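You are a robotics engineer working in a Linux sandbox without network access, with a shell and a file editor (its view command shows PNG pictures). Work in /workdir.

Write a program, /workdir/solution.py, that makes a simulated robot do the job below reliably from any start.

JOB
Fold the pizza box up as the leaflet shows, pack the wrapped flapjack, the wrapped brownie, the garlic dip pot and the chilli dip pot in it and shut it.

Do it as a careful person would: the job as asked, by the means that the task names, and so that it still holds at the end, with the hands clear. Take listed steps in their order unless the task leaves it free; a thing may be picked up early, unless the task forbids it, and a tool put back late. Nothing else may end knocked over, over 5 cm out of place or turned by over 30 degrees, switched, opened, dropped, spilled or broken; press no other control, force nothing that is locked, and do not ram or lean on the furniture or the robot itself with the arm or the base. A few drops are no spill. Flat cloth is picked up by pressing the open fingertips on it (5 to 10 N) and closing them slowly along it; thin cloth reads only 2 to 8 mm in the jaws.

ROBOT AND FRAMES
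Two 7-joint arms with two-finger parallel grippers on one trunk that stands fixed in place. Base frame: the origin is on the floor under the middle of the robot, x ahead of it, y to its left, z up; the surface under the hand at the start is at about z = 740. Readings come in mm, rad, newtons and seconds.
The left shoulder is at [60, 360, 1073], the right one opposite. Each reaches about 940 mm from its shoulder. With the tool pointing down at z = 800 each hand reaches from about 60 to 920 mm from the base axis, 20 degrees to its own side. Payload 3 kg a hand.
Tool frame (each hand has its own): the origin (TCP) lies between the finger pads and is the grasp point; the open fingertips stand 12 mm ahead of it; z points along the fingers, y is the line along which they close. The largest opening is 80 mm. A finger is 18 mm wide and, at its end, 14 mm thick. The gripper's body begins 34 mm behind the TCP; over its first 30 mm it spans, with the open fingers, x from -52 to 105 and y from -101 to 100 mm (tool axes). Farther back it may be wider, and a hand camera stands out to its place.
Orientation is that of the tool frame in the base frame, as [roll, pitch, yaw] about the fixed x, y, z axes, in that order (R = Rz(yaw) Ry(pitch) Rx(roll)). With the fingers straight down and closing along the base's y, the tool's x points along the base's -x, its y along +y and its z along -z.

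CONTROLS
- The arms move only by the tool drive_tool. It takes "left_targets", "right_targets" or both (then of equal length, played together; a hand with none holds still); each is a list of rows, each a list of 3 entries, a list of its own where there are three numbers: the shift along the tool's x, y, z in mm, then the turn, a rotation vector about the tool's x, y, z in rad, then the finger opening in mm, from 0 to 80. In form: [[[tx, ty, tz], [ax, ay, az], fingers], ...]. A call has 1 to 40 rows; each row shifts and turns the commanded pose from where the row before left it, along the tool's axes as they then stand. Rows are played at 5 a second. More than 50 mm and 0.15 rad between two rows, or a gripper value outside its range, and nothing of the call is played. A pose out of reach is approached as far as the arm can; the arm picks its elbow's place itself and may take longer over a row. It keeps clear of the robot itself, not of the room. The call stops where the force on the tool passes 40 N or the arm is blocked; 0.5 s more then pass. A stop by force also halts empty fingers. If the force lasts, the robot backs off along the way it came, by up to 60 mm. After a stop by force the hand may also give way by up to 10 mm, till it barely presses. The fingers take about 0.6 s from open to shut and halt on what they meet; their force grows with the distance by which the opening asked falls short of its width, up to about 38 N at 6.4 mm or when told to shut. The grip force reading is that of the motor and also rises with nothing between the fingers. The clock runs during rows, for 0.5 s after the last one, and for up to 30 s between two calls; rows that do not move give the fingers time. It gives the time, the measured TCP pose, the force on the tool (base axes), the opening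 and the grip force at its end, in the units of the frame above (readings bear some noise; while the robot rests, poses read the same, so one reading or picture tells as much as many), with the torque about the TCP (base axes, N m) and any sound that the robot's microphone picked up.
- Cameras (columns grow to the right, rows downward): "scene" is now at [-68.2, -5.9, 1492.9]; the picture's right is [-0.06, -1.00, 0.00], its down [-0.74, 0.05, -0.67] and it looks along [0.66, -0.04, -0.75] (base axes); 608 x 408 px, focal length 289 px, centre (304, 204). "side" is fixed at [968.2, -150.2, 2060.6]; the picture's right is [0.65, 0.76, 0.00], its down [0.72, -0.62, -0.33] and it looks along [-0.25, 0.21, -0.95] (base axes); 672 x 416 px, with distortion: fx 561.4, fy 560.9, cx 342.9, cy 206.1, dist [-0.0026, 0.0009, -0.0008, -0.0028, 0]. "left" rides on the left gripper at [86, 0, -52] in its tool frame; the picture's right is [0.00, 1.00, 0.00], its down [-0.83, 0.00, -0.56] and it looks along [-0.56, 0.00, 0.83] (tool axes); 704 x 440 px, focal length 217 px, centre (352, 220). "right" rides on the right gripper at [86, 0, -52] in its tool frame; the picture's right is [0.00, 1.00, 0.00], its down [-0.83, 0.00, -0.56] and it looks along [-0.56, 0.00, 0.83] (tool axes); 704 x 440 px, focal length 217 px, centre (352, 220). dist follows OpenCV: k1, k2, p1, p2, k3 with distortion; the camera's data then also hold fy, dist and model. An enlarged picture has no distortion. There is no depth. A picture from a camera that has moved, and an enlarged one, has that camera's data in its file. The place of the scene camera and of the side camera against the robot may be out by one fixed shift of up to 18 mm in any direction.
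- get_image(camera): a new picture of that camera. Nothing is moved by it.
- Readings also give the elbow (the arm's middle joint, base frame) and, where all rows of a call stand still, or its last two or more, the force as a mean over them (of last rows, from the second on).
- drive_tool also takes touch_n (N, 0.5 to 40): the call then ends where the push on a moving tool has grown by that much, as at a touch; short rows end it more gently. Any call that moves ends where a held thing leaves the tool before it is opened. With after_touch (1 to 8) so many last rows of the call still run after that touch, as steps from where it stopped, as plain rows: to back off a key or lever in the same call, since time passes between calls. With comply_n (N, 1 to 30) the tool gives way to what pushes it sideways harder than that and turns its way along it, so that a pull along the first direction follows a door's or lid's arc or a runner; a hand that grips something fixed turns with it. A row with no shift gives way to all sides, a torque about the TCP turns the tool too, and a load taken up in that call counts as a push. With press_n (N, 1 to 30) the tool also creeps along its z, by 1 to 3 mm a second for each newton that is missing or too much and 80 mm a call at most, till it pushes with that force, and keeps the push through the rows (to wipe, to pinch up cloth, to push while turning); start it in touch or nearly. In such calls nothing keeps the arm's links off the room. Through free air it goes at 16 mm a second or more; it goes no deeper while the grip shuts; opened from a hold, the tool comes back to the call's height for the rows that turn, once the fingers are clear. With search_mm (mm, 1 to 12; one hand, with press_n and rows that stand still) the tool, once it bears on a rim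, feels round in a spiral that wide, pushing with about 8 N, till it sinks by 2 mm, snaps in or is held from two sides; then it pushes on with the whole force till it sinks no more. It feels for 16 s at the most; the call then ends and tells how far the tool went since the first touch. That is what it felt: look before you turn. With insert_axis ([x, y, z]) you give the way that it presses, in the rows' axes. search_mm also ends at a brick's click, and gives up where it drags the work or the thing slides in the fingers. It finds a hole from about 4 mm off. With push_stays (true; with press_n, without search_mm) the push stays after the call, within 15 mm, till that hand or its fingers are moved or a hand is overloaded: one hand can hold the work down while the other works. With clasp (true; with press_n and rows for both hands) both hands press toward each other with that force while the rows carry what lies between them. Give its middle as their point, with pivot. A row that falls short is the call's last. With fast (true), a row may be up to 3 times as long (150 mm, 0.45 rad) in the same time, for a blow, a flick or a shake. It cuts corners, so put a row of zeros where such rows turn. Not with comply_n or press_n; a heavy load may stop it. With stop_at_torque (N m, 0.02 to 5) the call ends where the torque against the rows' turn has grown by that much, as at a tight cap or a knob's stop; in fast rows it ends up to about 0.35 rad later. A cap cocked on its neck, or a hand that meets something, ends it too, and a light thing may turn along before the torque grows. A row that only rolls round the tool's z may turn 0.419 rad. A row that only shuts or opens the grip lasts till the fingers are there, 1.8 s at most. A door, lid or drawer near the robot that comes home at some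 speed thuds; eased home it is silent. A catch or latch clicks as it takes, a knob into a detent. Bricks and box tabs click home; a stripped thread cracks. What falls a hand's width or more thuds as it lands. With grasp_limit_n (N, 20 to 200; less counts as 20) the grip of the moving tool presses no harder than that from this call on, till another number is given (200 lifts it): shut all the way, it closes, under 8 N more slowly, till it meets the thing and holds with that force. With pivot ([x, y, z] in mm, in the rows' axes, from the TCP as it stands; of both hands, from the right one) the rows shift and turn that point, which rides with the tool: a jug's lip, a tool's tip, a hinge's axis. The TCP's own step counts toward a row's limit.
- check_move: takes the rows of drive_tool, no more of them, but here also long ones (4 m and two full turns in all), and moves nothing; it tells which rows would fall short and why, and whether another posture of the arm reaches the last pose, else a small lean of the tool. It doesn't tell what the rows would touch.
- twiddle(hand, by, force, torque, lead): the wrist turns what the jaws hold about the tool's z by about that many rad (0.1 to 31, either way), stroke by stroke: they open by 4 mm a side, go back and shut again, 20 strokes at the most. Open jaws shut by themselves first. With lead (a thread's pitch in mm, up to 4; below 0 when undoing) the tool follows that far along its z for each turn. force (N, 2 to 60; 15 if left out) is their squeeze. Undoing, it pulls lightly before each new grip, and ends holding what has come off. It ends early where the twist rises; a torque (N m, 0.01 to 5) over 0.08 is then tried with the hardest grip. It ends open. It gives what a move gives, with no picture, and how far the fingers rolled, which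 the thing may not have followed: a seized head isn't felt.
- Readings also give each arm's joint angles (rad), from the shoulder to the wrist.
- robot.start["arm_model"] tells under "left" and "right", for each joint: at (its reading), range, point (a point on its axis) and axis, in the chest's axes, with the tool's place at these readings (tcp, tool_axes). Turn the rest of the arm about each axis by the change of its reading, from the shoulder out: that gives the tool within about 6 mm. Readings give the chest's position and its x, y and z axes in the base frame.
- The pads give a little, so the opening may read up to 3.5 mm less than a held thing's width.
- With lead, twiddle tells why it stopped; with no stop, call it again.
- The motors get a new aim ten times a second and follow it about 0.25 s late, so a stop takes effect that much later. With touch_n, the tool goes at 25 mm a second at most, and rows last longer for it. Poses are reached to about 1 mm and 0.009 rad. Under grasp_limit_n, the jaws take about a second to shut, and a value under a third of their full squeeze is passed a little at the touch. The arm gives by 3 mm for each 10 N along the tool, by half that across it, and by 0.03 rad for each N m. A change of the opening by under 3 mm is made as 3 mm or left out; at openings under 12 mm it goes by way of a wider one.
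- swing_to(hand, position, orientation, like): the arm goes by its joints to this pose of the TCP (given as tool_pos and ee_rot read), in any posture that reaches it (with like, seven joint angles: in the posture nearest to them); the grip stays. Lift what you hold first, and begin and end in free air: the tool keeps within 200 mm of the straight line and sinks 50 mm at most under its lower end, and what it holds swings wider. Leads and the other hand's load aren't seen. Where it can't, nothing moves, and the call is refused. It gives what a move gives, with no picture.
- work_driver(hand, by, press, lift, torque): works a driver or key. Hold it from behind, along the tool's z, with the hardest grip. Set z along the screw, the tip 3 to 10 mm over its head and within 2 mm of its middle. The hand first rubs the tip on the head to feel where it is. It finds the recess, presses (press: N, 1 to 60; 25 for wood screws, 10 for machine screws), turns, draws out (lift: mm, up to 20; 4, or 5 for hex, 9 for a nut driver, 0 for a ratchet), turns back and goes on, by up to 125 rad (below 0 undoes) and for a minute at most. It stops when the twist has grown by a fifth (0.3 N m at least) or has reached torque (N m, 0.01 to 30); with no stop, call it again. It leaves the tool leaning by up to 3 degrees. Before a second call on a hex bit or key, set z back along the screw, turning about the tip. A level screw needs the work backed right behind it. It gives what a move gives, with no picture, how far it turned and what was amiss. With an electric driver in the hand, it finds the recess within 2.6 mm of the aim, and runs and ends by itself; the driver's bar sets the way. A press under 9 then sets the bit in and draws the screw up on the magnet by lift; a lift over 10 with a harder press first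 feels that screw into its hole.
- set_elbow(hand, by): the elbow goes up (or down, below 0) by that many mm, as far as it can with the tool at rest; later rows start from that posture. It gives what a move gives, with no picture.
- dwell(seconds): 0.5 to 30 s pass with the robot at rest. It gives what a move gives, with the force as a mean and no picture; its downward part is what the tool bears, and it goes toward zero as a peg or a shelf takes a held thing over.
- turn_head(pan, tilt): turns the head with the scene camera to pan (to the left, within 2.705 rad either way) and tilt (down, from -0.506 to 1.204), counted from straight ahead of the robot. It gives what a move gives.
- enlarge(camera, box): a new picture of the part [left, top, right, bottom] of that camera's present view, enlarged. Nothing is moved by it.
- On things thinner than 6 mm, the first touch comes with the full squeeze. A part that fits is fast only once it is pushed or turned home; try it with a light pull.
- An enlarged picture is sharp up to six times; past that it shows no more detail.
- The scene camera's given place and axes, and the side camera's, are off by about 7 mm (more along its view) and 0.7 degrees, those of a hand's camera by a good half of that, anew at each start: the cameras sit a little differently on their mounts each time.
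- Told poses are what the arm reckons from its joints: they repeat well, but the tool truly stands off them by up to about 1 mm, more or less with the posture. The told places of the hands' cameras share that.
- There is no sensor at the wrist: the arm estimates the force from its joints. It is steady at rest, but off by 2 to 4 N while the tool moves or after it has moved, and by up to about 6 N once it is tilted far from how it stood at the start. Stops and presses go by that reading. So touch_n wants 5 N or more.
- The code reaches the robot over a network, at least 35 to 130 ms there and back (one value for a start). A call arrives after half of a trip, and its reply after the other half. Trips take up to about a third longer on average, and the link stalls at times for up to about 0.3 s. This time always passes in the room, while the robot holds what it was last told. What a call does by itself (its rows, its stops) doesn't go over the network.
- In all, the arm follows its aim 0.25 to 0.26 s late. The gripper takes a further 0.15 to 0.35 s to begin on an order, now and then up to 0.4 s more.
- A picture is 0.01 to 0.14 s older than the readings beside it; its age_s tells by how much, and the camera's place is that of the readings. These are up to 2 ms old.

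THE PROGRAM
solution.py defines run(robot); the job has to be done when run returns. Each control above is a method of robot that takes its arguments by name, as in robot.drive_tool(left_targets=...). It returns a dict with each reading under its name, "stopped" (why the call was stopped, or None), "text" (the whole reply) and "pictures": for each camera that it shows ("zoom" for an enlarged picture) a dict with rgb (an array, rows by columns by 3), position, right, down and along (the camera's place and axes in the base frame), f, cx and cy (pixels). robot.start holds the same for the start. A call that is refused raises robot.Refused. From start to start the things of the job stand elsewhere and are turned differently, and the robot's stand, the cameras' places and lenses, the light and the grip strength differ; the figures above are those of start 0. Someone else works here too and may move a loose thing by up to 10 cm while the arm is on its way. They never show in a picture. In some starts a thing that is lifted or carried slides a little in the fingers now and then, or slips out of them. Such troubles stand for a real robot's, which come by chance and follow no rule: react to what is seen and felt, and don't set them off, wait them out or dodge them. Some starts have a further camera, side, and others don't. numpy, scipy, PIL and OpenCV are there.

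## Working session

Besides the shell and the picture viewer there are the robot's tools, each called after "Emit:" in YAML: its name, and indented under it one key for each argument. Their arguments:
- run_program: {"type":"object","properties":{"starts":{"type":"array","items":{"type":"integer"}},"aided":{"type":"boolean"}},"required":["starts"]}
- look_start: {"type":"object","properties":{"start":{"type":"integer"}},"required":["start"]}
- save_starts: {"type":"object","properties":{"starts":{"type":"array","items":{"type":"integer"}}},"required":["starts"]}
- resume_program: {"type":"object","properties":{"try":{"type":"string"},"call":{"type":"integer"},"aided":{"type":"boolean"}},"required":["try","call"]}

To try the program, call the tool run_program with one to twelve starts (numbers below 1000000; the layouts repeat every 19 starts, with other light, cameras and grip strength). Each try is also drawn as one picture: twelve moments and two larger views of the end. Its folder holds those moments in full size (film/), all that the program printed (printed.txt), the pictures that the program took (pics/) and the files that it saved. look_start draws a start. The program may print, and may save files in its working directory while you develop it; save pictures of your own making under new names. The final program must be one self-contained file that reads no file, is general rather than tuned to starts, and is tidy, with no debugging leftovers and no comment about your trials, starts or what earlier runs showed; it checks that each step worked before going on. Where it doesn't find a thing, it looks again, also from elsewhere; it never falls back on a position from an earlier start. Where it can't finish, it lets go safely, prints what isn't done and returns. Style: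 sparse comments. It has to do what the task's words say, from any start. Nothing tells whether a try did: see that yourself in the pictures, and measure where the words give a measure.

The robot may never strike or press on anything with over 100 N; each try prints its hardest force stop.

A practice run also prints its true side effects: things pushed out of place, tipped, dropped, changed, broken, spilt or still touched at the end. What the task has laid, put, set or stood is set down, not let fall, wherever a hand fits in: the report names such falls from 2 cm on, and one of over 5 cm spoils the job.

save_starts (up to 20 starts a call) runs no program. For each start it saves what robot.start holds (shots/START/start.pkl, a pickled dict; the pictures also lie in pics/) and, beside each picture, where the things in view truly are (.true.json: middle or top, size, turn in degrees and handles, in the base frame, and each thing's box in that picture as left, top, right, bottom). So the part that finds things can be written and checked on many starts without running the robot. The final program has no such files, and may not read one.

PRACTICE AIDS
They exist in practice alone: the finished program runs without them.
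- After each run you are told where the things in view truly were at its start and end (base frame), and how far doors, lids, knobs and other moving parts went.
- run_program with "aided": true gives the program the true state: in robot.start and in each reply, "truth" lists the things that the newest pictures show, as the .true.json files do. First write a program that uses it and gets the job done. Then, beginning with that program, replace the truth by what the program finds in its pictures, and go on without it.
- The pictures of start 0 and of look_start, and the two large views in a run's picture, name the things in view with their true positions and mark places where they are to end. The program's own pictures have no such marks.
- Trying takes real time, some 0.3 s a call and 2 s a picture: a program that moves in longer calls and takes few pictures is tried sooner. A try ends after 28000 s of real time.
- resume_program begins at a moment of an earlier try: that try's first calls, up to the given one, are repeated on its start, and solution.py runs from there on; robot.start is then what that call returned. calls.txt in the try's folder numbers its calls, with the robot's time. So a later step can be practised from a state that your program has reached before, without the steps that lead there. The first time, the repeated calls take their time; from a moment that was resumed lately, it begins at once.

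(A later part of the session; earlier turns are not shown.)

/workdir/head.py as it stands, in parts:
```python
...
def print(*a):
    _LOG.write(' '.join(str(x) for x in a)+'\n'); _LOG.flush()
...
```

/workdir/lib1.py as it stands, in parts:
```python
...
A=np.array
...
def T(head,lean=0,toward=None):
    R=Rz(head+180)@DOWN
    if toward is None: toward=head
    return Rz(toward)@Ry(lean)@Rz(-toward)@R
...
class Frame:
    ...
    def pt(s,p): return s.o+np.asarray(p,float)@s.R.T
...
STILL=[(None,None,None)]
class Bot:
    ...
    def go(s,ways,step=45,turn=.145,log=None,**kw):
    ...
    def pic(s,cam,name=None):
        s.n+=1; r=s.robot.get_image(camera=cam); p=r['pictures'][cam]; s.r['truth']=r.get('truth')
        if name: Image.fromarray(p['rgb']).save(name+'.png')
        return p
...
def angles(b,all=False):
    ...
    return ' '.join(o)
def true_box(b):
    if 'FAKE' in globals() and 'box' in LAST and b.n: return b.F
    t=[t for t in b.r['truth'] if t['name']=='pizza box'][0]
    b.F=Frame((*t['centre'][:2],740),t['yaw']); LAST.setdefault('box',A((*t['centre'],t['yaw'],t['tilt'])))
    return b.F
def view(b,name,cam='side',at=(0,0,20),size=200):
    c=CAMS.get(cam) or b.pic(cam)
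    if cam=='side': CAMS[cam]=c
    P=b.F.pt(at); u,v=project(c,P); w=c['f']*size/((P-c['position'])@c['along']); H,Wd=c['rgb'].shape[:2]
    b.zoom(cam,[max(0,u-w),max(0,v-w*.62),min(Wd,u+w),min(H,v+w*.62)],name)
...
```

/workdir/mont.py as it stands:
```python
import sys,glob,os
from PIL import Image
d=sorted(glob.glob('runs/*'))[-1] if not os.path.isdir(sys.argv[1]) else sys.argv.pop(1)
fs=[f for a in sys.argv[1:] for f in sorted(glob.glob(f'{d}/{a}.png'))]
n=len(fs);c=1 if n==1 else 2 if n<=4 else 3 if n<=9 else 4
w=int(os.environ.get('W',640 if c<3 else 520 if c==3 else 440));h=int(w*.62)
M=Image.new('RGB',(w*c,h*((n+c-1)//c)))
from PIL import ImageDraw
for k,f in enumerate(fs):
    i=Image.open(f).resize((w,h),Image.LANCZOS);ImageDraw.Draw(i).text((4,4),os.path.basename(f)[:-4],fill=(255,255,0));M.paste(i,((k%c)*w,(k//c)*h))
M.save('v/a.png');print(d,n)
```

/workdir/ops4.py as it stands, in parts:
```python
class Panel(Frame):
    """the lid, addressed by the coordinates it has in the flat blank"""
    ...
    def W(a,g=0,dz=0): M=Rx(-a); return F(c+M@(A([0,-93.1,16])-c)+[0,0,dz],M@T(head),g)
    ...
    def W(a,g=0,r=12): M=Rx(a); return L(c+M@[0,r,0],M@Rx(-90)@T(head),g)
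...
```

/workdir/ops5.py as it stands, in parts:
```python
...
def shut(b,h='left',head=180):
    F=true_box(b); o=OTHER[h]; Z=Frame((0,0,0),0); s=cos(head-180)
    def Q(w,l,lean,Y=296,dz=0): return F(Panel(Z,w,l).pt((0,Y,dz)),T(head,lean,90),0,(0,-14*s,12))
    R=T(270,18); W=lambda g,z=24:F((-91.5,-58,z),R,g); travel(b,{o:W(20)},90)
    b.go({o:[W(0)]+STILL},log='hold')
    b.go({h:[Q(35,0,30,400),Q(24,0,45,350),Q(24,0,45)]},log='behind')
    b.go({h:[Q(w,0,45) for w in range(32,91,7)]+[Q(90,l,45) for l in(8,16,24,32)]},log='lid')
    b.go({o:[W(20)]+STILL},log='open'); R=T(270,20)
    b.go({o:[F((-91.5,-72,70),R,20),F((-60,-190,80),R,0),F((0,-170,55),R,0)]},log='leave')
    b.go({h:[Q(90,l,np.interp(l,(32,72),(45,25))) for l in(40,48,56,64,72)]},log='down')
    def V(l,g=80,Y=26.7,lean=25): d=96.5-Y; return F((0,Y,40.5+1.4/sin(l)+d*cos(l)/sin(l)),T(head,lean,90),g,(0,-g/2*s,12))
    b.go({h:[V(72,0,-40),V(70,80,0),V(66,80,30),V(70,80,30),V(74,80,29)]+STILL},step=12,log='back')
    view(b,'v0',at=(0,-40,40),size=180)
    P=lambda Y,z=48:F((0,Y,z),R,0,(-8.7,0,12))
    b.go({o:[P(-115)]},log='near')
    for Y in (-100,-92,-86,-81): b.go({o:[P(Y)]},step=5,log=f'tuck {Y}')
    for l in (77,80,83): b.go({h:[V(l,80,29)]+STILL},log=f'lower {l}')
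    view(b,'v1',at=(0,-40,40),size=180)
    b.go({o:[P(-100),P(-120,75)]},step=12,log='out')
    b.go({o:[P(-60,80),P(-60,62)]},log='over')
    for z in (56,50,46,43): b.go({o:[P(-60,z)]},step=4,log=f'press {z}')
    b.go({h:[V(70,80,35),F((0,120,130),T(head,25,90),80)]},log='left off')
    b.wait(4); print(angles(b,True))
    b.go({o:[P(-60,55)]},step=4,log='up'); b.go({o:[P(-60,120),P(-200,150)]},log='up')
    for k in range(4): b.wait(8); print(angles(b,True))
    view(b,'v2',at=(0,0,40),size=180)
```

Emit:
resume_program:
  try: "047_start7"
  call: 180
  aided: true

```text
start 7: the program ran to its end; ended at 446 s after 79 calls; force stops 5, the hardest at 55 N; side effects: pizza box lid is still touched; picture: runs/050_start7/film.png
truly, at the start (base frame, mm): pizza box middle [605.0, 203.0, 741.0], turned 90.0 degrees; wrapped flapjack middle [553.0, -177.0, 761.0], turned -30.0 degrees; pizza box inside top [603.0, 203.0, 743.0], turned 90.0 degrees; wrapped brownie middle [591.0, -110.0, 763.0], turned -30.0 degrees; garlic dip pot middle [476.0, -226.0, 765.0], turned -30.0 degrees; chilli dip pot middle [549.0, -268.0, 765.0], turned -30.0 degrees; pizza box back wall middle [488.0, 202.0, 741.0], turned to 0.0 degrees (shut 90.0, open 0.0); pizza box left back ear middle [489.0, 91.0, 741.0], turned to 0.0 degrees (shut 90.0, open 0.0); pizza box left side middle [605.0, 92.0, 741.0], turned to 0.0 degrees (shut 90.0, open 0.0); pizza box right back ear middle [489.0, 313.0, 741.0], turned to 0.0 degrees (shut 90.0, open 0.0); pizza box right side middle [604.0, 314.0, 741.0], turned to 0.0 degrees (shut 90.0, open 0.0); pizza box lid middle [377.0, 202.0, 741.0], turned to 0.0 degrees (shut 90.0, open 0.0); pizza box left lid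 wing middle [375.0, 100.0, 741.0], turned to 0.0 degrees (shut 90.0, open 0.0); pizza box front wall middle [721.0, 203.0, 741.0], turned to -0.0 degrees (shut 90.0, open 0.0); pizza box right lid wing middle [374.0, 304.0, 741.0], turned to 0.0 degrees (shut 90.0, open 0.0); pizza box left front ear middle [722.0, 92.0, 741.0], turned to 0.0 degrees (shut 90.0, open 0.0)
truly, at the end (base frame, mm): pizza box middle [452.0, 169.0, 741.0], turned 0.0 degrees; wrapped flapjack middle [422.0, 204.0, 754.0], turned -90.0 degrees; pizza box inside top [452.0, 171.0, 743.0], turned 0.0 degrees; wrapped brownie middle [490.0, 133.0, 756.0], turned -91.0 degrees; pizza box lid middle [452.0, 175.0, 783.0], turned to 89.3 degrees (shut 90.0, open 0.0); pizza box left lid wing middle [367.0, 173.0, 769.0], turned to 97.5 degrees (shut 90.0, open 0.0); pizza box right lid wing middle [537.0, 171.0, 769.0], turned to 97.2 degrees (shut 90.0, open 0.0); pizza box back wall middle [453.0, 266.0, 761.0], turned to 88.9 degrees (shut 90.0, open 0.0); pizza box left side middle [361.0, 170.0, 761.0], turned to 89.7 degrees (shut 90.0, open 0.0); pizza box right side middle [543.0, 168.0, 761.0], turned to 90.8 degrees (shut 90.0, open 0.0); pizza box wall top middle [451.0, 76.0, 781.0], turned to 80.4 degrees (shut 90.0, open 0.0); pizza box inner wall middle [451.0, 79.0, 762.0], turned to 98.4 degrees (shut 90.0, open 0.0); pizza box lid flap middle [451.0, 69.0, 783.0], turned to 16.1 degrees (shut 90.0, open 0.0); pizza box front wall middle [451.0, 72.0, 761.0], turned to 89.3 degrees (shut 90.0, open 0.0); pizza box left back ear middle [384.0, 263.0, 761.0], turned to 89.4 degrees (shut 90.0, open 0.0); pizza box right back ear middle [522.0, 262.0, 761.0], turned to 89.4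 degrees (shut 90.0, open 0.0)
truly, parts that move: pizza box back wall turns from 90 (shut) to 0 (open) degrees: 0 at the start, 0 to 90.8 on the way, 88.9 at the end; pizza box left back ear turns from 90 (shut) to 0 (open) degrees: 0 at the start, 0 to 95.2 on the way, 89.4 at the end; pizza box left side turns from 90 (shut) to 0 (open) degrees: 0 at the start, 0 to 90.7 on the way, 89.7 at the end; pizza box right back ear turns from 90 (shut) to 0 (open) degrees: 0 at the start, 0 to 93.8 on the way, 89.4 at the end; pizza box right side turns from 90 (shut) to 0 (open) degrees: 0 at the start, 0 to 90.9 on the way, 90.8 at the end; pizza box lid turns from 90 (shut) to 0 (open) degrees: 0 at the start, -2.7 to 91.5 on the way, 89.3 at the end; pizza box left lid wing turns from 90 (shut) to 0 (open) degrees: 0 at the start, 0 to 172 on the way, 97.5 at the end; pizza box front wall turns from 90 (shut) to 0 (open) degrees: -0 at the start, -0 to 90.6 on the way, 89.3 at the end
```

```bash
cd /workdir; ./L2 220 | sed -n '/== packed/,$p'; python3 mont.py 'v*' 2>&1 | tail -1
```

```text
== packed 44
[47 372.1] hold r [-90.9 -57.7 23.8] F[0.6 -0.7 0.8] o3 Ls=90.0
[48 374.2] behind l [0.5 290.2 71. ] F[2.1 -0.3 -0.4] o0 Fl=72.8
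[49 377.4] lid l [0.1 22.4 166.2] F[3.4 1.4 -1.6] o0 (451.0, 100.0, 742.0, 0.0, 0) Fl=63.6 Lid=31.0
[50 378.7] open r [-90.9 -57.9 23.8] F[0.1 0.2 2. ] o20 
[51 380.7] leave r [1.5 -170.4 55. ] F[-0.3 -0.8 0.9] o0 Bw=90.8
[52 383.9] down l [0.8 -42.8 85.2] F[1.5 0.5 1.1] o0 (451.0, 91.0, 741.0, 0.0, 0) Lid=71.5
[53 387.6] back l [1.6 65.8 63.2] F[1.7 -2.9 5.7] o77 stopped in row 14 (left hand): the force on the tool passed its limit at 47 N (the reading ['stopped in row 14 (left hand): the force on the tool
[56 388.8] near r [0.5 -123.1 44.6] F[1.8 -0.9 1.4] o0 Lid=87.6 Fl=23.5 Lbe=89.6
[57 389.9] tuck -100 r [1.1 -107.8 44.6] F[0. -1.4 0.8] o0 
[58 390.9] tuck -92 r [1.3 -100.5 44.5] F[1.3 -1.4 0.6] o0 
[59 391.8] tuck -86 r [0.9 -93.9 44.8] F[1.6 -1.2 0.5] o0 
[60 392.6] tuck -81 r [0.4 -89. 44.8] F[0.3 -0.7 0.3] o0 
[61 393.8] lower 77 l [1.9 67.4 62.8] F[0.8 -2.9 6.1] o75 stopped in row 2 (left hand): the force on the tool passed its limit at 54 N (the readings ['stopped in row 2 (left hand): the force on the t
[62 394.7] lower 80 l [1.8 67.7 63.3] F[3.6 0.2 4. ] o78 stopped in row 2 (left hand): the force on the tool passed its limit at 54 N (the readings ['stopped in row 2 (left hand): the force on the tool
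[63 395.6] lower 83 l [2. 68. 62.9] F[1.9 -3.8 10.8] o79 stopped in row 2 (left hand): the force on the tool passed its limit at 54 N (the readings ['stopped in row 2 (left hand): the force on the t
[65 397.3] out r [0.3 -128.4 71.6] F[0.4 -0.8 0. ] o0 Lid=88.9 Bw=89.3 Fl=16.0
[66 398.8] over r [0.8 -68.3 58.9] F[0.6 -0.1 2.3] o0 
[71 403.1] left off l [1.9 71.1 62.8] F[0.7 -4.9 11.9] o79 stopped in row 2 (left hand): the force on the tool passed its limit at 55 N (the readings ['stopped in row 2 (left hand): the force on th
(452.0, 169.0, 741.0, 0.0, 0) Lid=89.3 Fl=16.1 Top=80.4 Fw=89.3 In=98.4 Lfe=89.5 Lw=97.5 Rw=97.2 Bw=88.9 Ls=89.7 Rs=90.8
[73 408.8] up r [0.6 -68.2 52.6] F[0.1 -0.1 0.7] o0 
[74 411.3] up r [1.2 -207.6 146.9] F[0.5 -0.7 1.4] o0 
(452.0, 169.0, 741.0, 0.0, 0) Lid=89.3 Lw=97.5 Rw=97.2 Bw=88.9 Ls=89.7 Rs=90.8 Top=80.4 In=98.4 Fl=16.1 Fw=89.3 Lbe=89.4
(452.0, 169.0, 741.0, 0.0, 0) Lid=89.3 Lw=97.5 Rw=97.2 Bw=88.9 Ls=89.7 Rs=90.8 Top=80.4 In=98.4 Fl=16.1 Fw=89.3 Lbe=89.4
(452.0, 169.0, 741.0, 0.0, 0) Lid=89.3 Lw=97.5 Rw=97.2 Bw=88.9 Ls=89.7 Rs=90.8 Top=80.4 In=98.4 Fl=16.1 Fw=89.3 Lbe=89.4
(452.0, 169.0, 741.0, 0.0, 0) Lid=89.3 Lw=97.5 Rw=97.2 Bw=88.9 Ls=89.7 Rs=90.8 Top=80.4 In=98.4 Fl=16.1 Fw=89.3 Lbe=89.4
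runs/050_start7 3
```

```bash
cd /workdir; python3 - <<'E'
s=open('ops5.py').read()
a=s.index("    b.go({h:[Q(35,0,30,400)"); b=s.index("    view(b,'v0',at=(0,-40,40)")
s=s[:a]+'''    def V(l,g=80,r=70,lean=26,dy=0):
        k=14*(90-l>lean); return F(Panel(Z,90,l).pt((0,135.6+r+k,0))+[0,dy,0],T(head,lean,90),g,(0,-(g/2+k)*s,12))
    b.go({h:[Q(35,0,30,400),Q(24,0,53,350),Q(24,0,53,305)]},log='behind')
    b.go({h:[Q(w,0,np.interp(w,(40,90),(53,45)),305) for w in range(32,91,7)]+[Q(90,l,45,305) for l in(8,16,24,32)]},log='lid')
    b.go({h:[V(33,0,140,42),V(34,0,105,38),V(35,40,70,34),V(35,80,70,32)]+STILL},step=20,log='slide')
    b.go({o:[W(20)]+STILL},log='open'); R=T(270,20)
    b.go({o:[F((-91.5,-72,70),R,20),F((-60,-190,80),R,0),F((0,-170,55),R,0)]},log='leave')
    if b.go({h:[V(l,lean=np.interp(l,(35,60),(32,26)),dy=np.interp(l,(35,70),(0,3))) for l in(42,49,56,63,69,74)]+STILL},log='down'): raise RuntimeError
'''+s[b:]
s=s.replace("V(l,80,29)","V(l,dy=3)").replace("V(70,80,35),F((0,120,130)","V(65,dy=12),F((0,120,130)")
open('ops5.py','w').write(s)
E
cat > e13.py <<'E'
def run(robot):
    b=Bot(robot); b.pic('side'); F=true_box(b); print(angles(b,True))
    if 'FAKE' in globals():
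        F=b.F=Frame((450,101,740),0); b.go({'left':[(A([420,480,960.]),T(180),0)],'right':[(A([430,-150,900.]),T(270),20)]})
    shut(b)
E
./mk.sh head.py lib1.py ops2.py ops3.py ops4.py ops5.py e13.py; sed -i "s/def true_box(b):/def true_box(b):\n    if 'FAKE' in globals(): LAST.setdefault('box',0)/" solution.py; python3 fake.py 7 2>&1 | tail -3;  ./mk.sh head.py lib1.py ops2.py ops3.py ops4.py ops5.py e13.py
```

```text
7 time 74 calls 27 low [32. 85. 87. 22.] issues 0
```

Emit:
resume_program:
  try: "050_start7"
  call: 224
  aided: true

```text
start 7: the program ran to its end; ended at 442 s after 36 calls; force stops 0; side effects: none; picture: runs/051_start7/film.png
truly, at the start (base frame, mm): pizza box middle [605.0, 203.0, 741.0], turned 90.0 degrees; wrapped flapjack middle [553.0, -177.0, 761.0], turned -30.0 degrees; pizza box inside top [603.0, 203.0, 743.0], turned 90.0 degrees; wrapped brownie middle [591.0, -110.0, 763.0], turned -30.0 degrees; garlic dip pot middle [476.0, -226.0, 765.0], turned -30.0 degrees; chilli dip pot middle [549.0, -268.0, 765.0], turned -30.0 degrees; pizza box back wall middle [488.0, 202.0, 741.0], turned to 0.0 degrees (shut 90.0, open 0.0); pizza box left back ear middle [489.0, 91.0, 741.0], turned to 0.0 degrees (shut 90.0, open 0.0); pizza box left side middle [605.0, 92.0, 741.0], turned to 0.0 degrees (shut 90.0, open 0.0); pizza box right back ear middle [489.0, 313.0, 741.0], turned to 0.0 degrees (shut 90.0, open 0.0); pizza box right side middle [604.0, 314.0, 741.0], turned to 0.0 degrees (shut 90.0, open 0.0); pizza box lid middle [377.0, 202.0, 741.0], turned to 0.0 degrees (shut 90.0, open 0.0); pizza box left lid wing middle [375.0, 100.0, 741.0], turned to 0.0 degrees (shut 90.0, open 0.0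); pizza box front wall middle [721.0, 203.0, 741.0], turned to -0.0 degrees (shut 90.0, open 0.0); pizza box right lid wing middle [374.0, 304.0, 741.0], turned to 0.0 degrees (shut 90.0, open 0.0); pizza box left front ear middle [722.0, 92.0, 741.0], turned to 0.0 degrees (shut 90.0, open 0.0)
truly, at the end (base frame, mm): pizza box middle [449.0, 98.0, 741.0], turned 0.0 degrees; pizza box inside top [449.0, 99.0, 743.0], turned 0.0 degrees; pizza box back wall middle [449.0, 195.0, 761.0], turned to 87.0 degrees (shut 90.0, open 0.0); pizza box right back ear middle [518.0, 191.0, 761.0], turned to 89.3 degrees (shut 90.0, open 0.0); pizza box left back ear middle [380.0, 191.0, 761.0], turned to 89.3 degrees (shut 90.0, open 0.0); pizza box lid middle [449.0, 105.0, 777.0], turned to 95.0 degrees (shut 90.0, open 0.0); pizza box wall top middle [449.0, 4.0, 781.0], turned to 79.9 degrees (shut 90.0, open 0.0); pizza box front wall middle [449.0, 1.0, 761.0], turned to 89.3 degrees (shut 90.0, open 0.0); pizza box inner wall middle [449.0, 8.0, 763.0], turned to 98.9 degrees (shut 90.0, open 0.0); pizza box lid flap middle [449.0, 13.0, 759.0], turned to 84.5 degrees (shut 90.0, open 0.0); pizza box right lid wing middle [534.0, 103.0, 762.0], turned to 97.9 degrees (shut 90.0, open 0.0); pizza box left lid wing middle [364.0, 103.0, 762.0], turned to 98.2 degrees (shut 90.0, open 0.0); green board middle [552.0, -178.0, 745.0], turned -30.0 degrees; pizza box right side middle [540.0, 98.0, 761.0], turned to 90.8 degrees (shut 90.0, open 0.0); pizza box left side middle [357.0, 98.0, 761.0], turned to 89.9 degrees (shut 90.0, open 0.0); small flame crown middle [515.0, -410.0, 757.0], turned -90.0 degrees
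truly, parts that move: pizza box back wall turns from 90 (shut) to 0 (open) degrees: 0 at the start, 0 to 90.9 on the way, 87 at the end; pizza box left back ear turns from 90 (shut) to 0 (open) degrees: 0 at the start, 0 to 94.8 on the way, 89.3 at the end; pizza box left side turns from 90 (shut) to 0 (open) degrees: 0 at the start, 0 to 90.7 on the way, 89.9 at the end; pizza box right back ear turns from 90 (shut) to 0 (open) degrees: 0 at the start, 0 to 94.2 on the way, 89.3 at the end; pizza box right side turns from 90 (shut) to 0 (open) degrees: 0 at the start, 0 to 90.8 on the way, 90.8 at the end; pizza box lid turns from 90 (shut) to 0 (open) degrees: 0 at the start, -1 to 95 on the way, 95 at the end; pizza box left lid wing turns from 90 (shut) to 0 (open) degrees: 0 at the start, 0 to 98.5 on the way, 98.2 at the end; pizza box front wall turns from 90 (shut) to 0 (open) degrees: -0 at the start, -0 to 90.7 on the way, 89.3 at the end
```

```bash
cd /workdir; ./L2 200; python3 mont.py 'v*' 2>&1 | tail -1
```

```text
(449.0, 101.0, 741.0, 0.0, 0) Fl=63.6 Top=79.5 Fw=89.4 In=99.3 Lid=-0.9 Lw=98.5 Rw=98.1 Ls=90.7 Rs=90.8
[4 372.1] hold r [-92.4 -58.3 22.7] F[1.8 -0.7 0.2] o3 Lbe=94.4 Bw=32.6 Rbe=93.1
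[5 374.3] behind l [-0. 297.6 73.3] F[0.4 -1.8 -2.1] o0 Ls=90.0
[6 377.4] lid l [0.7 18.7 175. ] F[2.1 1.1 -0.2] o0 Lid=30.6 Bw=90.8
[7 379.6] slide l [0.6 97.1 82.3] F[1.3 -0.7 -1.6] o80 Lid=32.3
[8 380.9] open r [-92.2 -58.3 22.7] F[0.9 -1.2 1.6] o20 
[9 382.9] leave r [-0.2 -170.6 54.6] F[-0.2 -1.2 0.5] o0 (449.0, 98.0, 741.0, 0.0, 0) Lid=31.5
[10 384.8] down l [1.2 69.9 44.2] F[2.3 -1.5 3.3] o80 Lid=70.7
[13 386.0] near r [-0.5 -122.8 43.3] F[2.1 -0.9 0.2] o0 
[14 387.2] tuck -100 r [-0.3 -107.5 43.5] F[1.9 -1.1 0.7] o0 
[15 388.1] tuck -92 r [-1. -100.2 43.4] F[0. -2.6 0.6] o0 Fl=68.0 Lid=70.0
[16 389.1] tuck -86 r [-0.1 -94.3 43.6] F[1.8 -5.3 0.5] o0 Fl=79.6 Lid=68.8
[17 389.8] tuck -81 r [0.1 -90.9 44.3] F[0.4 -7.1 1.2] o0 Fw=90.7 Fl=86.1 Lid=68.1
[18 390.8] lower 77 l [1.7 70.5 45.4] F[1.3 5.4 12.2] o80 Fl=88.0 Rbe=93.9
[19 391.7] lower 80 l [1.2 69. 41.4] F[0.9 5.5 11.8] o80 Fl=100.6 Fw=90.0 Lid=72.5
[20 392.7] lower 83 l [1.3 67.5 35.1] F[-0.7 3.2 5.3] o80 Fl=116.3 Lid=79.4
[22 394.4] out r [-0.5 -127.7 70.9] F[1.2 -0.5 0.9] o0 Fl=93.9 Fw=89.3 Lid=80.8
[23 395.6] over r [-0.2 -68.1 57.6] F[0.8 -0.7 1.8] o0 Bw=87.0 Fl=88.9 Lid=88.7
[28 400.1] left off l [0.6 121. 130.1] F[2.1 -1. -1.1] o80 
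(449.0, 98.0, 741.0, 0.0, 0) Top=79.9 Fl=84.5 Fw=89.3 Lid=95.0 Rw=97.9 Lw=98.2 Rs=90.8 Ls=89.9 Bw=87.0 Rbe=89.3
[30 405.8] up r [-0.1 -67.9 51.1] F[0.8 -1. -0.8] o0 
[31 407.6] up r [-0.5 -207.3 146.1] F[1.3 0.6 2. ] o0 
(449.0, 98.0, 741.0, 0.0, 0) Bw=87.0 Rbe=89.3 Lbe=89.3 Lid=95.0 Top=79.9 Fw=89.3 Fl=84.5 Rw=97.9 Lw=98.2
(449.0, 98.0, 741.0, 0.0, 0) Bw=87.0 Rbe=89.3 Lbe=89.3 Lid=95.0 Top=79.9 Fw=89.3 Fl=84.5 Rw=97.9 Lw=98.2
(449.0, 98.0, 741.0, 0.0, 0) Bw=87.0 Rbe=89.3 Lbe=89.3 Lid=95.0 Top=79.9 Fw=89.3 Fl=84.5 Rw=97.9 Lw=98.2
(449.0, 98.0, 741.0, 0.0, 0) Bw=87.0 Rbe=89.3 Lbe=89.3 Lid=95.0 Top=79.9 Fw=89.3 Fl=84.5 Rw=97.9 Lw=98.2
runs/051_start7 3
```

View /workdir/v/a.png

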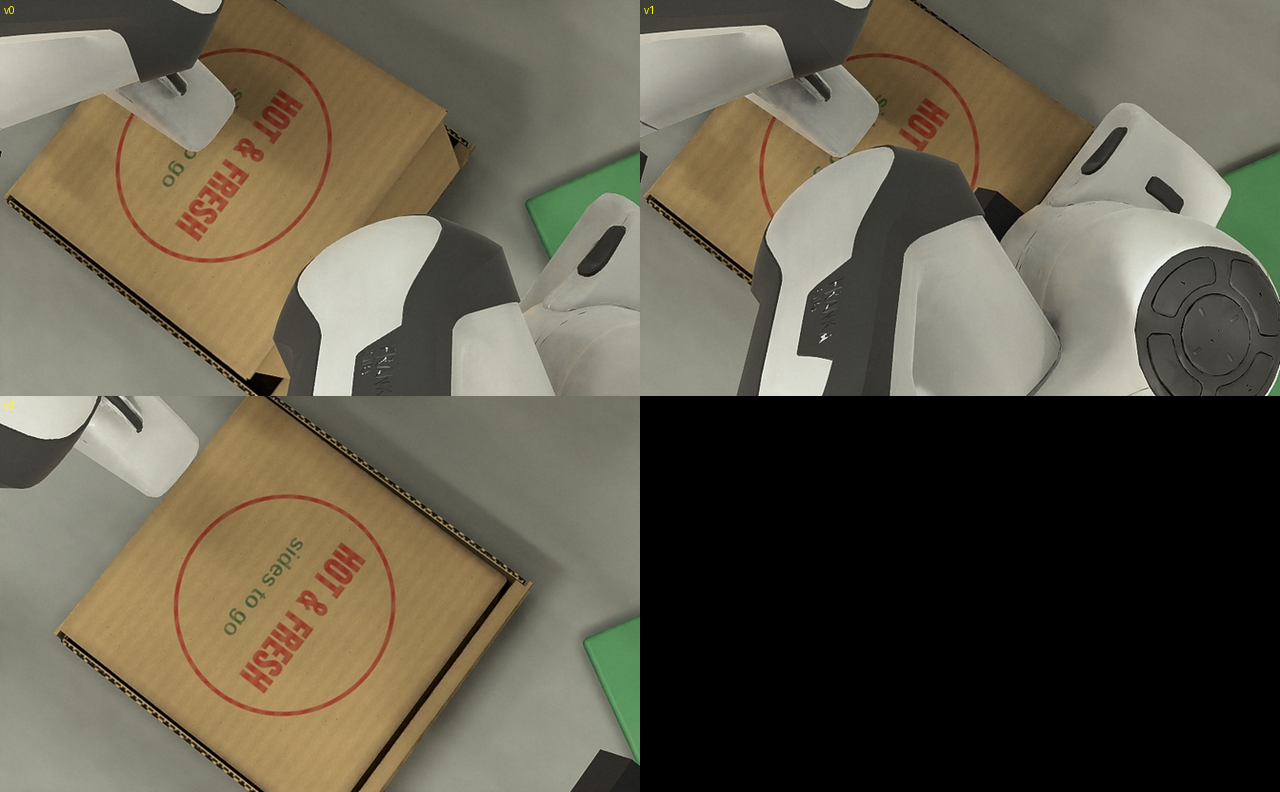

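```bash
cd /workdir
cp solution.py keep_051.py
```

```text
(no output)
```

```bash
cd /workdir; cat topmap.py; ls v; python3 - <<'E'
import json,glob,pickle,numpy as np
for n in range(19):
    T={}
    for f in glob.glob(f'shots/{n}/pics/*.true.json'):
        for t in json.load(open(f))['things']: T[t['name']]=t
    s=pickle.load(open(f'shots/{n}/start.pkl','rb'))
    bx=T['pizza box']; gb=T.get('green board')
    o=[f"{k[:10]}({t['centre'][0]:.0f},{t['centre'][1]:.0f})" for k,t in T.items() if not k.startswith(('pizza','wrapped','garlic','chilli','green board','goal')) and t['centre'][1]>-430]
    print(n,bx['centre'][:2],bx['yaw'],bx['foot_top_z'][0],'board',gb and (gb['centre'][:2],gb['yaw']),'side' if 'side' in s['pictures'] else '-',*o[:5])
E
```

```text
import pickle,numpy as np,cv2
from PIL import Image
outs=[]
for s in range(19):
    st=pickle.load(open(f'shots/{s}/start.pkl','rb')); c=st['pictures']['scene']
    ys,xs=np.meshgrid(np.arange(900,-500,-3.5),np.arange(1100,100,-3.5))
    P=np.stack([xs,ys,740+0*xs],-1)-c['position']
    z=P@c['along'];u=c['cx']+c['f']*(P@c['right'])/z;v=c['cy']+c['f']*(P@c['down'])/z
    o=cv2.remap(c['rgb'],u.astype('f4'),v.astype('f4'),cv2.INTER_CUBIC)
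    for x in range(200,1100,100):
        for y in range(-400,900,100): cv2.circle(o,(int((900-y)/3.5),int((1100-x)/3.5)),2 if (y==0 or x==500) else 1,(0,0,255),-1)
    cv2.putText(o,str(s),(5,20),0,.7,(255,255,0),2)
    outs.append(o)
outs.append(outs[0]*0)
Image.fromarray(np.vstack([np.hstack(outs[i:i+5]) for i in range(0,20,5)])).save('v/a.png')
a.png
f.png
leaf.png
m0.png
m18.png
m9.png
rect.png
s0.png
s18.png
s9.png
0 [676.0, 190.0] -6.0 740.0 board ([616.0, -158.0], -167.0) side
1 [602.0, 187.0] 29.0 740.0 board None side
2 [675.0, 82.0] 3.0 740.0 board ([595.0, -236.0], 65.0) side
3 [633.0, 116.0] 46.0 740.0 board ([555.0, -257.0], -150.0) side
4 [596.0, 150.0] -9.0 740.0 board ([497.0, -172.0], -126.0) side burner cap(595,-360) small flam(515,-360)
5 [626.0, 213.0] 34.0 740.0 board None side small flam(565,-360) burner cap(645,-360)
6 [646.0, 158.0] 83.0 740.0 board ([653.0, -120.0], 83.0) side small flam(565,-410)
7 [605.0, 203.0] 90.0 740.0 board None side
8 [590.0, 200.0] 71.0 740.0 board ([527.0, -119.0], 99.0) side small flam(515,-360) burner cap(595,-360)
9 [658.0, 279.0] 1.0 740.0 board ([503.0, -4.0], -86.0) side burner cap(595,-260) small flam(515,-260) burner hea(550,-370) red tea to(889,-52)
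10 [668.0, 189.0] -5.0 740.0 board ([630.0, -196.0], 132.0) side small flam(565,-410) burner cap(645,-410)
11 [623.0, 152.0] -11.0 740.0 board ([495.0, -184.0], -83.0) side
12 [573.0, 243.0] 15.0 740.0 board ([529.0, -156.0], 125.0) side burner cap(595,-360) small flam(515,-360)
13 [570.0, 191.0] 60.0 740.0 board ([516.0, -102.0], -93.0) side small flam(515,-360) burner cap(595,-360)
14 [621.0, 213.0] 128.0 740.0 board ([616.0, -193.0], 4.0) side small flam(565,-410)
15 [622.0, 104.0] 6.0 740.0 board ([500.0, -249.0], 132.0) side
16 [574.0, 161.0] 8.0 740.0 board ([535.0, -188.0], -5.0) side small flam(515,-410) burner cap(595,-410)
17 [631.0, 217.0] 125.0 740.0 board ([606.0, -170.0], -108.0) side
18 [593.0, 166.0] 28.0 740.0 board ([594.0, -229.0], -44.0) side small flam(515,-410) burner cap(595,-410)
```

```bash
cd /workdir; python3 topmap.py; python3 -c "
from PIL import Image
im=Image.open('v/a.png'); print(im.size)"
```

```text
(2000, 1144)
```

View /workdir/v/a.png

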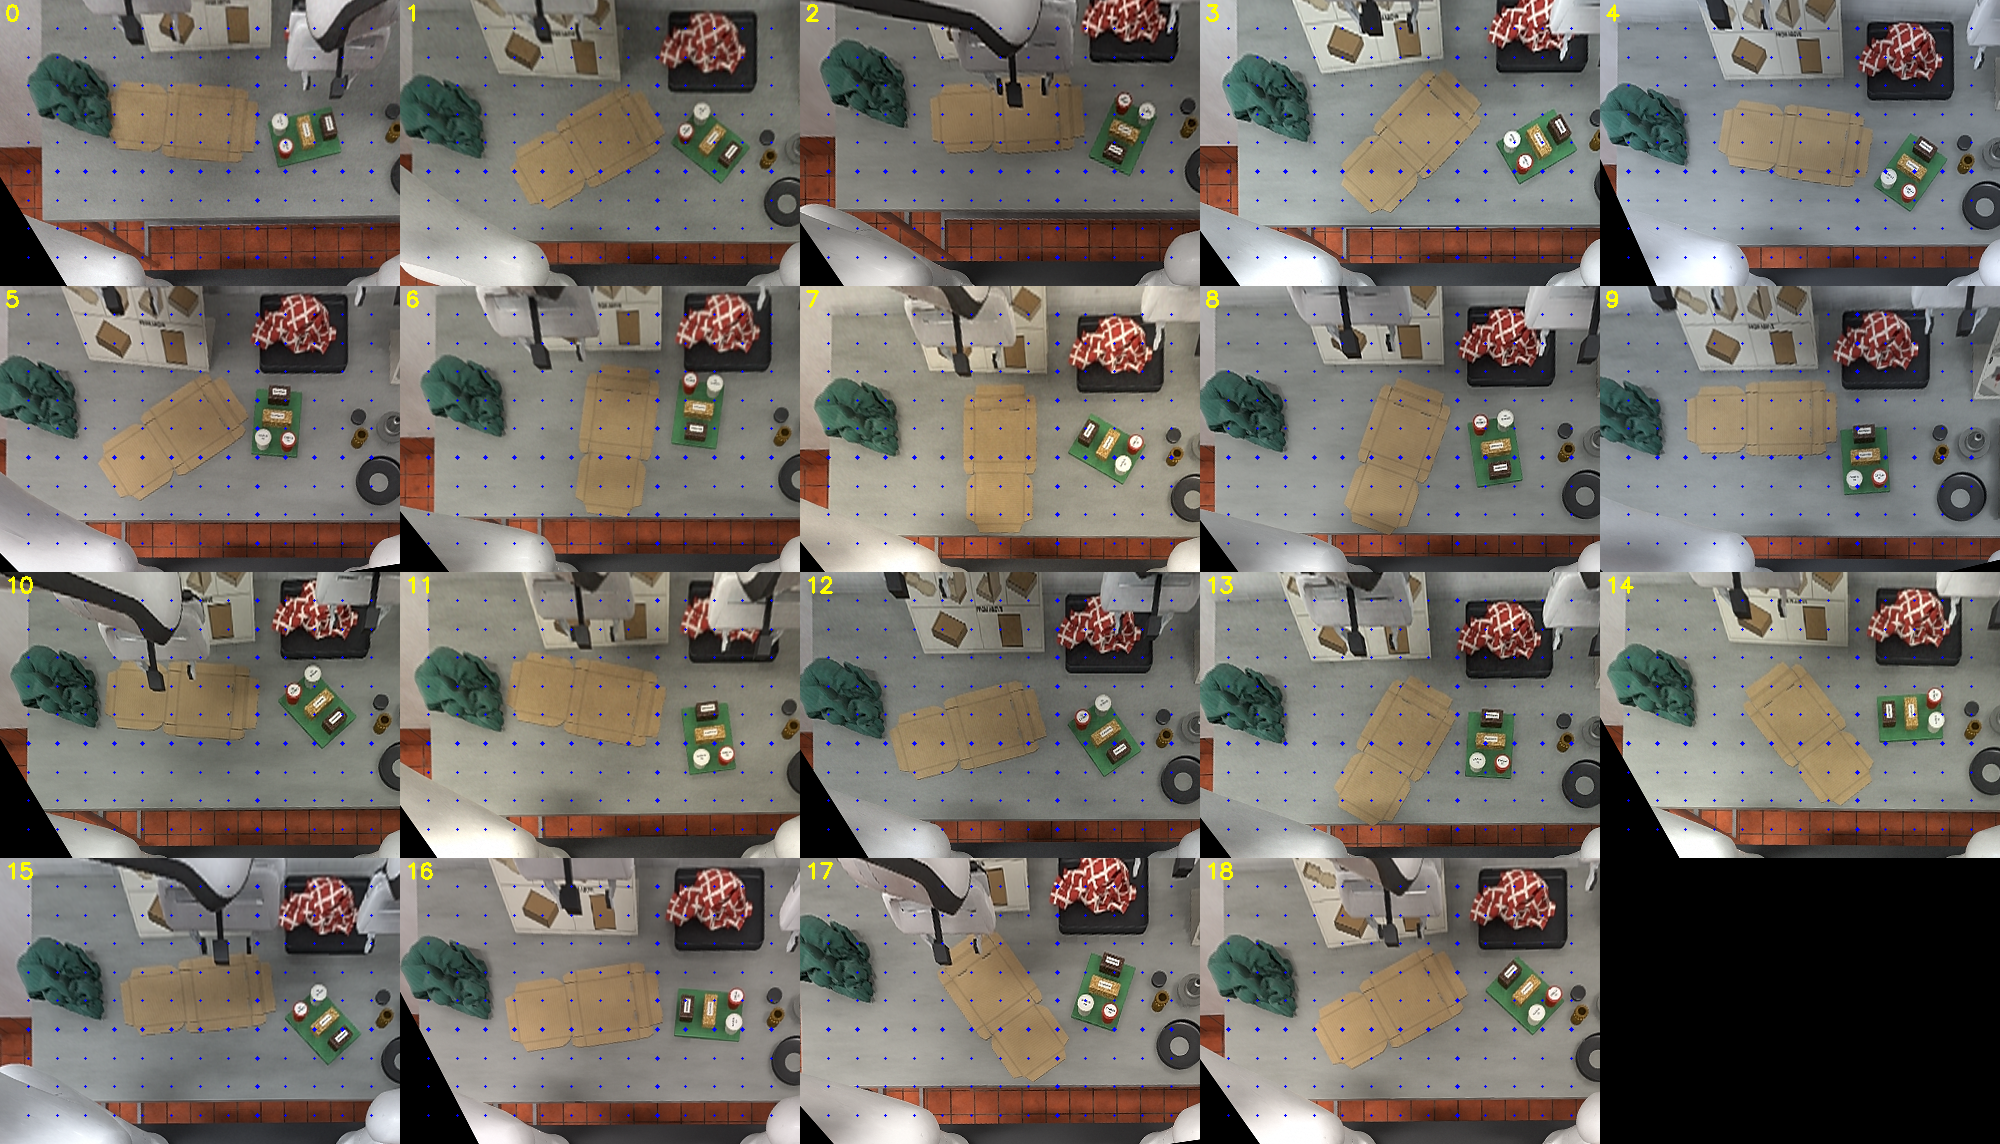

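```bash
cd /workdir; nproc; free -g | head -2; f(){ cut -c1-230 $1 | sed -E 's/ e\[[^]]*\]//g; s/\((l|r) F\[[^]]*\]\)//; s/ +/ /g; s/\[ /[/g' | grep -v -E '^resync|^$'; }; f runs/037_start7/log.txt | sed -n '/== pitched/,$p' | cut -c1-150; echo; tail -12 runs/038_start7/solution.py; f runs/038_start7/log.txt | head -4 | cut -c1-200; echo; for r in 040 041 042; do echo $r; head -3 runs/${r}_start7/printed.txt | cut -c1-100; f runs/${r}_start7/log.txt | cut -c1-150; done
```

```text
2
               total        used        free      shared  buff/cache   available
Mem:               3           0           3           0           0           3
== pitched 89
[92 168.2] press l [30. 62.2 5.6] F[-9. -0.9 28.5] o0 
[93 169.4] press l [30.1 62.1 5.7] F[-7. -1.3 20.6] o0 
[94 170.9] touch r [-19.7 -186.5 1.5] F[0.5 -5.3 5.1] o0 
[95 172.3] up 30 r [-19.8 -176. 22.6] F[-0.5 -5.4 1.5] o0 In=4.7 Top=5.7 Fw=22.6
[96 173.6] up 45 r [-19.4 -163.1 39.9] F[-2.1 -7.8 3.1] o0 In=9.3 Top=10.7 Fw=33.1
[97 175.0] up 60 r [-19.7 -144.1 54.1] F[0.8 -4.3 2.1] o0 (522.0, 172.0, 741.0, 15.0, 0) Fw=49.7
[98 176.3] up 75 r [-20.1 -123.6 61.1] F[0.2 -2.7 1.1] o0 In=5.0 Top=6.4 Fw=70.1
[99 177.5] over 0 68 r [-19.7 -105.6 64.9] F[-1.2 -3.5 1.3] o0 Fw=86.6
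[100 178.4] over -12 68 r [-19.3 -94.8 66.2] F[1.8 -6.1 2.5] o0 In=9.4 Top=12.7 Fw=91.1 Lfe=98.8 Rfe=98.5
[101 179.4] over -25 65 r [-19.5 -82.6 62.3] F[1.9 -5.7 1.9] o0 In=11.5 Top=33.5 Lfe=110.3 Rs=89.5 Rfe=112.1
[102 180.3] over -34 55 r [-19.3 -73.3 53.2] F[0.2 -5.2 3.4] o0 Top=56.0
[103 181.2] over -40 42 r [-18.6 -68.4 45.6] F[-4. -10.9 13.5] o0 In=9.2 Top=75.3 Fw=91.8 Rfe=114.0
[106 187.2] back r [-19.6 -105.5 96.9] F[0.6 1.1 1.4] o0 In=1.4 Top=42.7 Fw=52.2 Lfe=94.2 Rfe=93.9 Ls=86.6
== front up 106 (522.0, 172.0, 741.0, 15.0, 0) Rbe=93.8 In=1.4 Bw=0.0 Top=42.7 Rs=89.4 Fw=52.2 Lfe=94.2 Lbe=95.2 Rfe=93.9 Ls=86.6

        b.go({h:[P(x,z,(2.5-x+(3 if a<20 else 0))/cos(lean),lean)]+STILL},step=6,log=f'down {a}')
        if np.linalg.norm(b.force(h))>28: break
    b.go({h:[E((-3.4,0,15),T(-90),0)]+STILL*2},log='pinch'); print(b.r['right_finger_force'],b.r['right_opening'])
    b.go({h:[E((-3.4,0,15),T(-90),30)]+STILL*2},log='open')
    b.go({h:[E((-3.4,0,50),T(-90),30),E((90,0,130),T(-90),30)]},log='off'); view(b,'v1',at=(0,-60,20),size=150)
def run(robot):
    b=Bot(robot); true_box(b); h='right'
    if 'FAKE' in globals():
        b.F=Frame((523,172,740),15); travel(b,{'left':b.F((30,62,4),T(90,18),0),'right':b.F((-20,-105,65),T(-90,10),0)})
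    b.wait(2)
    b.go({h:[b.F((-20,y,z),T(-90,10),0) for y,z in((-135,65),(-165,65),(-170,100))]},step=15,log='back')
    roll(b); print(angles(b,True))
[2 182.1] back r [-20.4 -170. 99.6] F[-0.5 -1.3 -0.7] o0 Rbe=93.8 In=1.4 Rs=90.0 Top=1.4 Lbe=95.2 Fw=45.9 Lfe=93.7 Ls=85.2 Rfe=93.3
[5 188.3] up r [-10.8 -136.9 76.9] F[0.7 -2.8 -0.3] o49 In=3.0 Top=3.8 Fw=87.2
[6 189.2] top 20 r [-10.2 -125.1 74. ] F[-0.3 -4.5 0.7] o49 In=7.8 Top=10.0 Fw=90.8
[7 190.3] top 40 r [-10. -114.1 67.7] F[-0. -5.8 2.2] o49 In=12.5 Top=22.0 Fw=91.5 Lfe=106.1 Rfe=106.2

040
[1 204.4] pinch r [-47.8 -93. 13.9] F[0.8 3.2 9.2] o9 Lfe=89.9 In=110.1 Fw=90.5 Rbe=93.8 Top=70.0 Rs=90.7 Lbe=95.2 Ls=90.6 Rfe=89.9
42.0
[2 205.6] roll 4 r [-47.7 -92.6 13.8] F[1.6 3.4 10.8] o9 
42.2
[3 206.7] level r [-47.7 -93.1 13.6] F[1. 2.6 9.3] o9 In=107.8 Top=72.5
[4 208.7] open r [-47.7 -93.2 13.7] F[1.2 -0.9 0.9] o30 Fw=89.6 Top=70.0
[5 210.8] off r [-48.6 -186.6 128.1] F[0.8 -0.4 0.1] o30 
(522.0, 172.0, 741.0, 15.0, 0) Rbe=93.8 Bw=0.0 Rs=90.7 Lbe=95.2 Ls=90.5 Top=70.0 Lfe=89.5 Fw=89.6 In=107.6 Rfe=89.5
041
[8 220.9] down 43 r [-48. -93.5 42.5] F[0.9 -1. 1.8] o0 Lfe=89.0 In=65.0 Top=58.8 Fw=51.7 Lbe=95.2 Rbe=93.8 Ls=90.5 Rfe=89.2 Rs=90.6
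[9 222.0] down 41 r [-47.9 -93.1 41.5] F[-0.1 -1.8 4.1] o0 
[10 223.2] down 39 r [-47.8 -92.8 41.3] F[-1. -2.4 7.4] o0 Lfe=90.1 In=65.8 Rfe=90.2
[11 224.3] down 37 r [-47.8 -92.3 41.2] F[-2.5 -3.6 10.9] o0 Lfe=92.6 In=68.1 Top=56.8 Fw=52.8 Rfe=92.7
[12 225.5] down 35 r [-47.7 -92. 41. ] F[-3.3 -2.7 13.3] o0 Lfe=94.8 In=68.8 Rfe=95.0
[13 226.6] down 33 r [-47.4 -91.7 40.7] F[-5. -3.6 17.5] o0 Lfe=97.4 Top=55.8 Fw=54.0 Rfe=97.5
112, 0.129, -1.347]
left_elbow: [215.0, 429.2, 1352.0]
right_tool_pos: [499.9, 71.2, 792.7]
right_ee_rot: [3.142, 0.0, -2.883]
right_ft_force: [-3.8, -4.4, 17.5]
right_mean force: [-3.86, -4.72, 17.54]
right_ft_torque: [0.37, 0.27, -0.17]
right_opening: 0.0
right_finger_force: 31.7
right_joint angles: [0.641, 0.635, 0.133, 1.944, -0.147, 0.572, 0.613]
right_elbow: [256.8, -200.0, 1279.1]
right joints allow a turn about the tool's z of: [2.094, -4.712]
chest position: [-0.7, 0.1, 1073.1]
chest axes: [[1.0, 0.0, 0.0004], [0.0, 1.0, 0.0001], [-0.0004, -0.0001, 1.0]]
head pan, tilt: [0.066, 0.871]
['stopped', 'text', 't', 'left_tool_pos', 'left_ee_rot', 'left_ft_force', 'left_mean force', 'left_ft_torque', 'left_opening', 'left_finger_force', 'l
[14 228.2] off r [-48.8 -255.8 130.1] F[-0.2 -1.2 -0.3] o0 In=62.0
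(521.0, 172.0, 742.0, 15.0, 0) Ls=90.5 Lbe=95.2 Lfe=94.4 In=62.0 Bw=-0.0 Fw=52.5 Top=55.7 Rs=90.6 Rbe=93.8 Rfe=94.0
042
[3 208.6] roll 4 r [-47.4 -93.1 13.6] F[-0.6 -3.2 12.7] o9 Lfe=89.9 In=107.5 Fw=90.6 Top=72.8 Ls=90.6 Rbe=93.8
41.6 9.4 [0.64, 0.48, -0.18]
[4 209.8] roll 8 r [-47.4 -93.2 13.4] F[-0.1 -2.2 11.4] o10 In=102.7 Top=77.8
41.5 10.1 [0.88, -0.03, -0.34]
[5 210.9] roll 12 r [-47.3 -93.7 13. ] F[-0.1 -4.4 12.8] o12 ['heard: click, click'] (521.0, 174.0, 741.0, 15.0, 0) In=100.7 Top=79.9
42.0 11.5 [0.93, 0.81, 0.04]
[6 212.1] roll 16 r [-47.3 -94.1 12.9] F[-1.1 -4.5 13.1] o13 
42.1 12.9 [0.99, 0.37, 0.01]
[7 213.2] roll 20 r [-47.2 -94.9 12.5] F[-1.7 -4. 14.3] o14 In=99.9 Top=80.7
42.2 14.3 [1.17, 0.3, -0.12]
[8 215.5] open r [-48. -94.7 11.5] F[-1.3 -1.4 10.2] o30 Fw=89.3 In=98.5
[9 217.3] off r [-48.9 -185.9 117.3] F[-0.2 -0.3 0.8] o30 
(520.0, 175.0, 742.0, 15.0, 0) Lid=0.0 Rw=0.0 Top=80.3 Lfe=89.5 Fw=89.3 Bw=-0.0 In=98.5 Rbe=93.8 Fl=0.0 Lw=0.0
```

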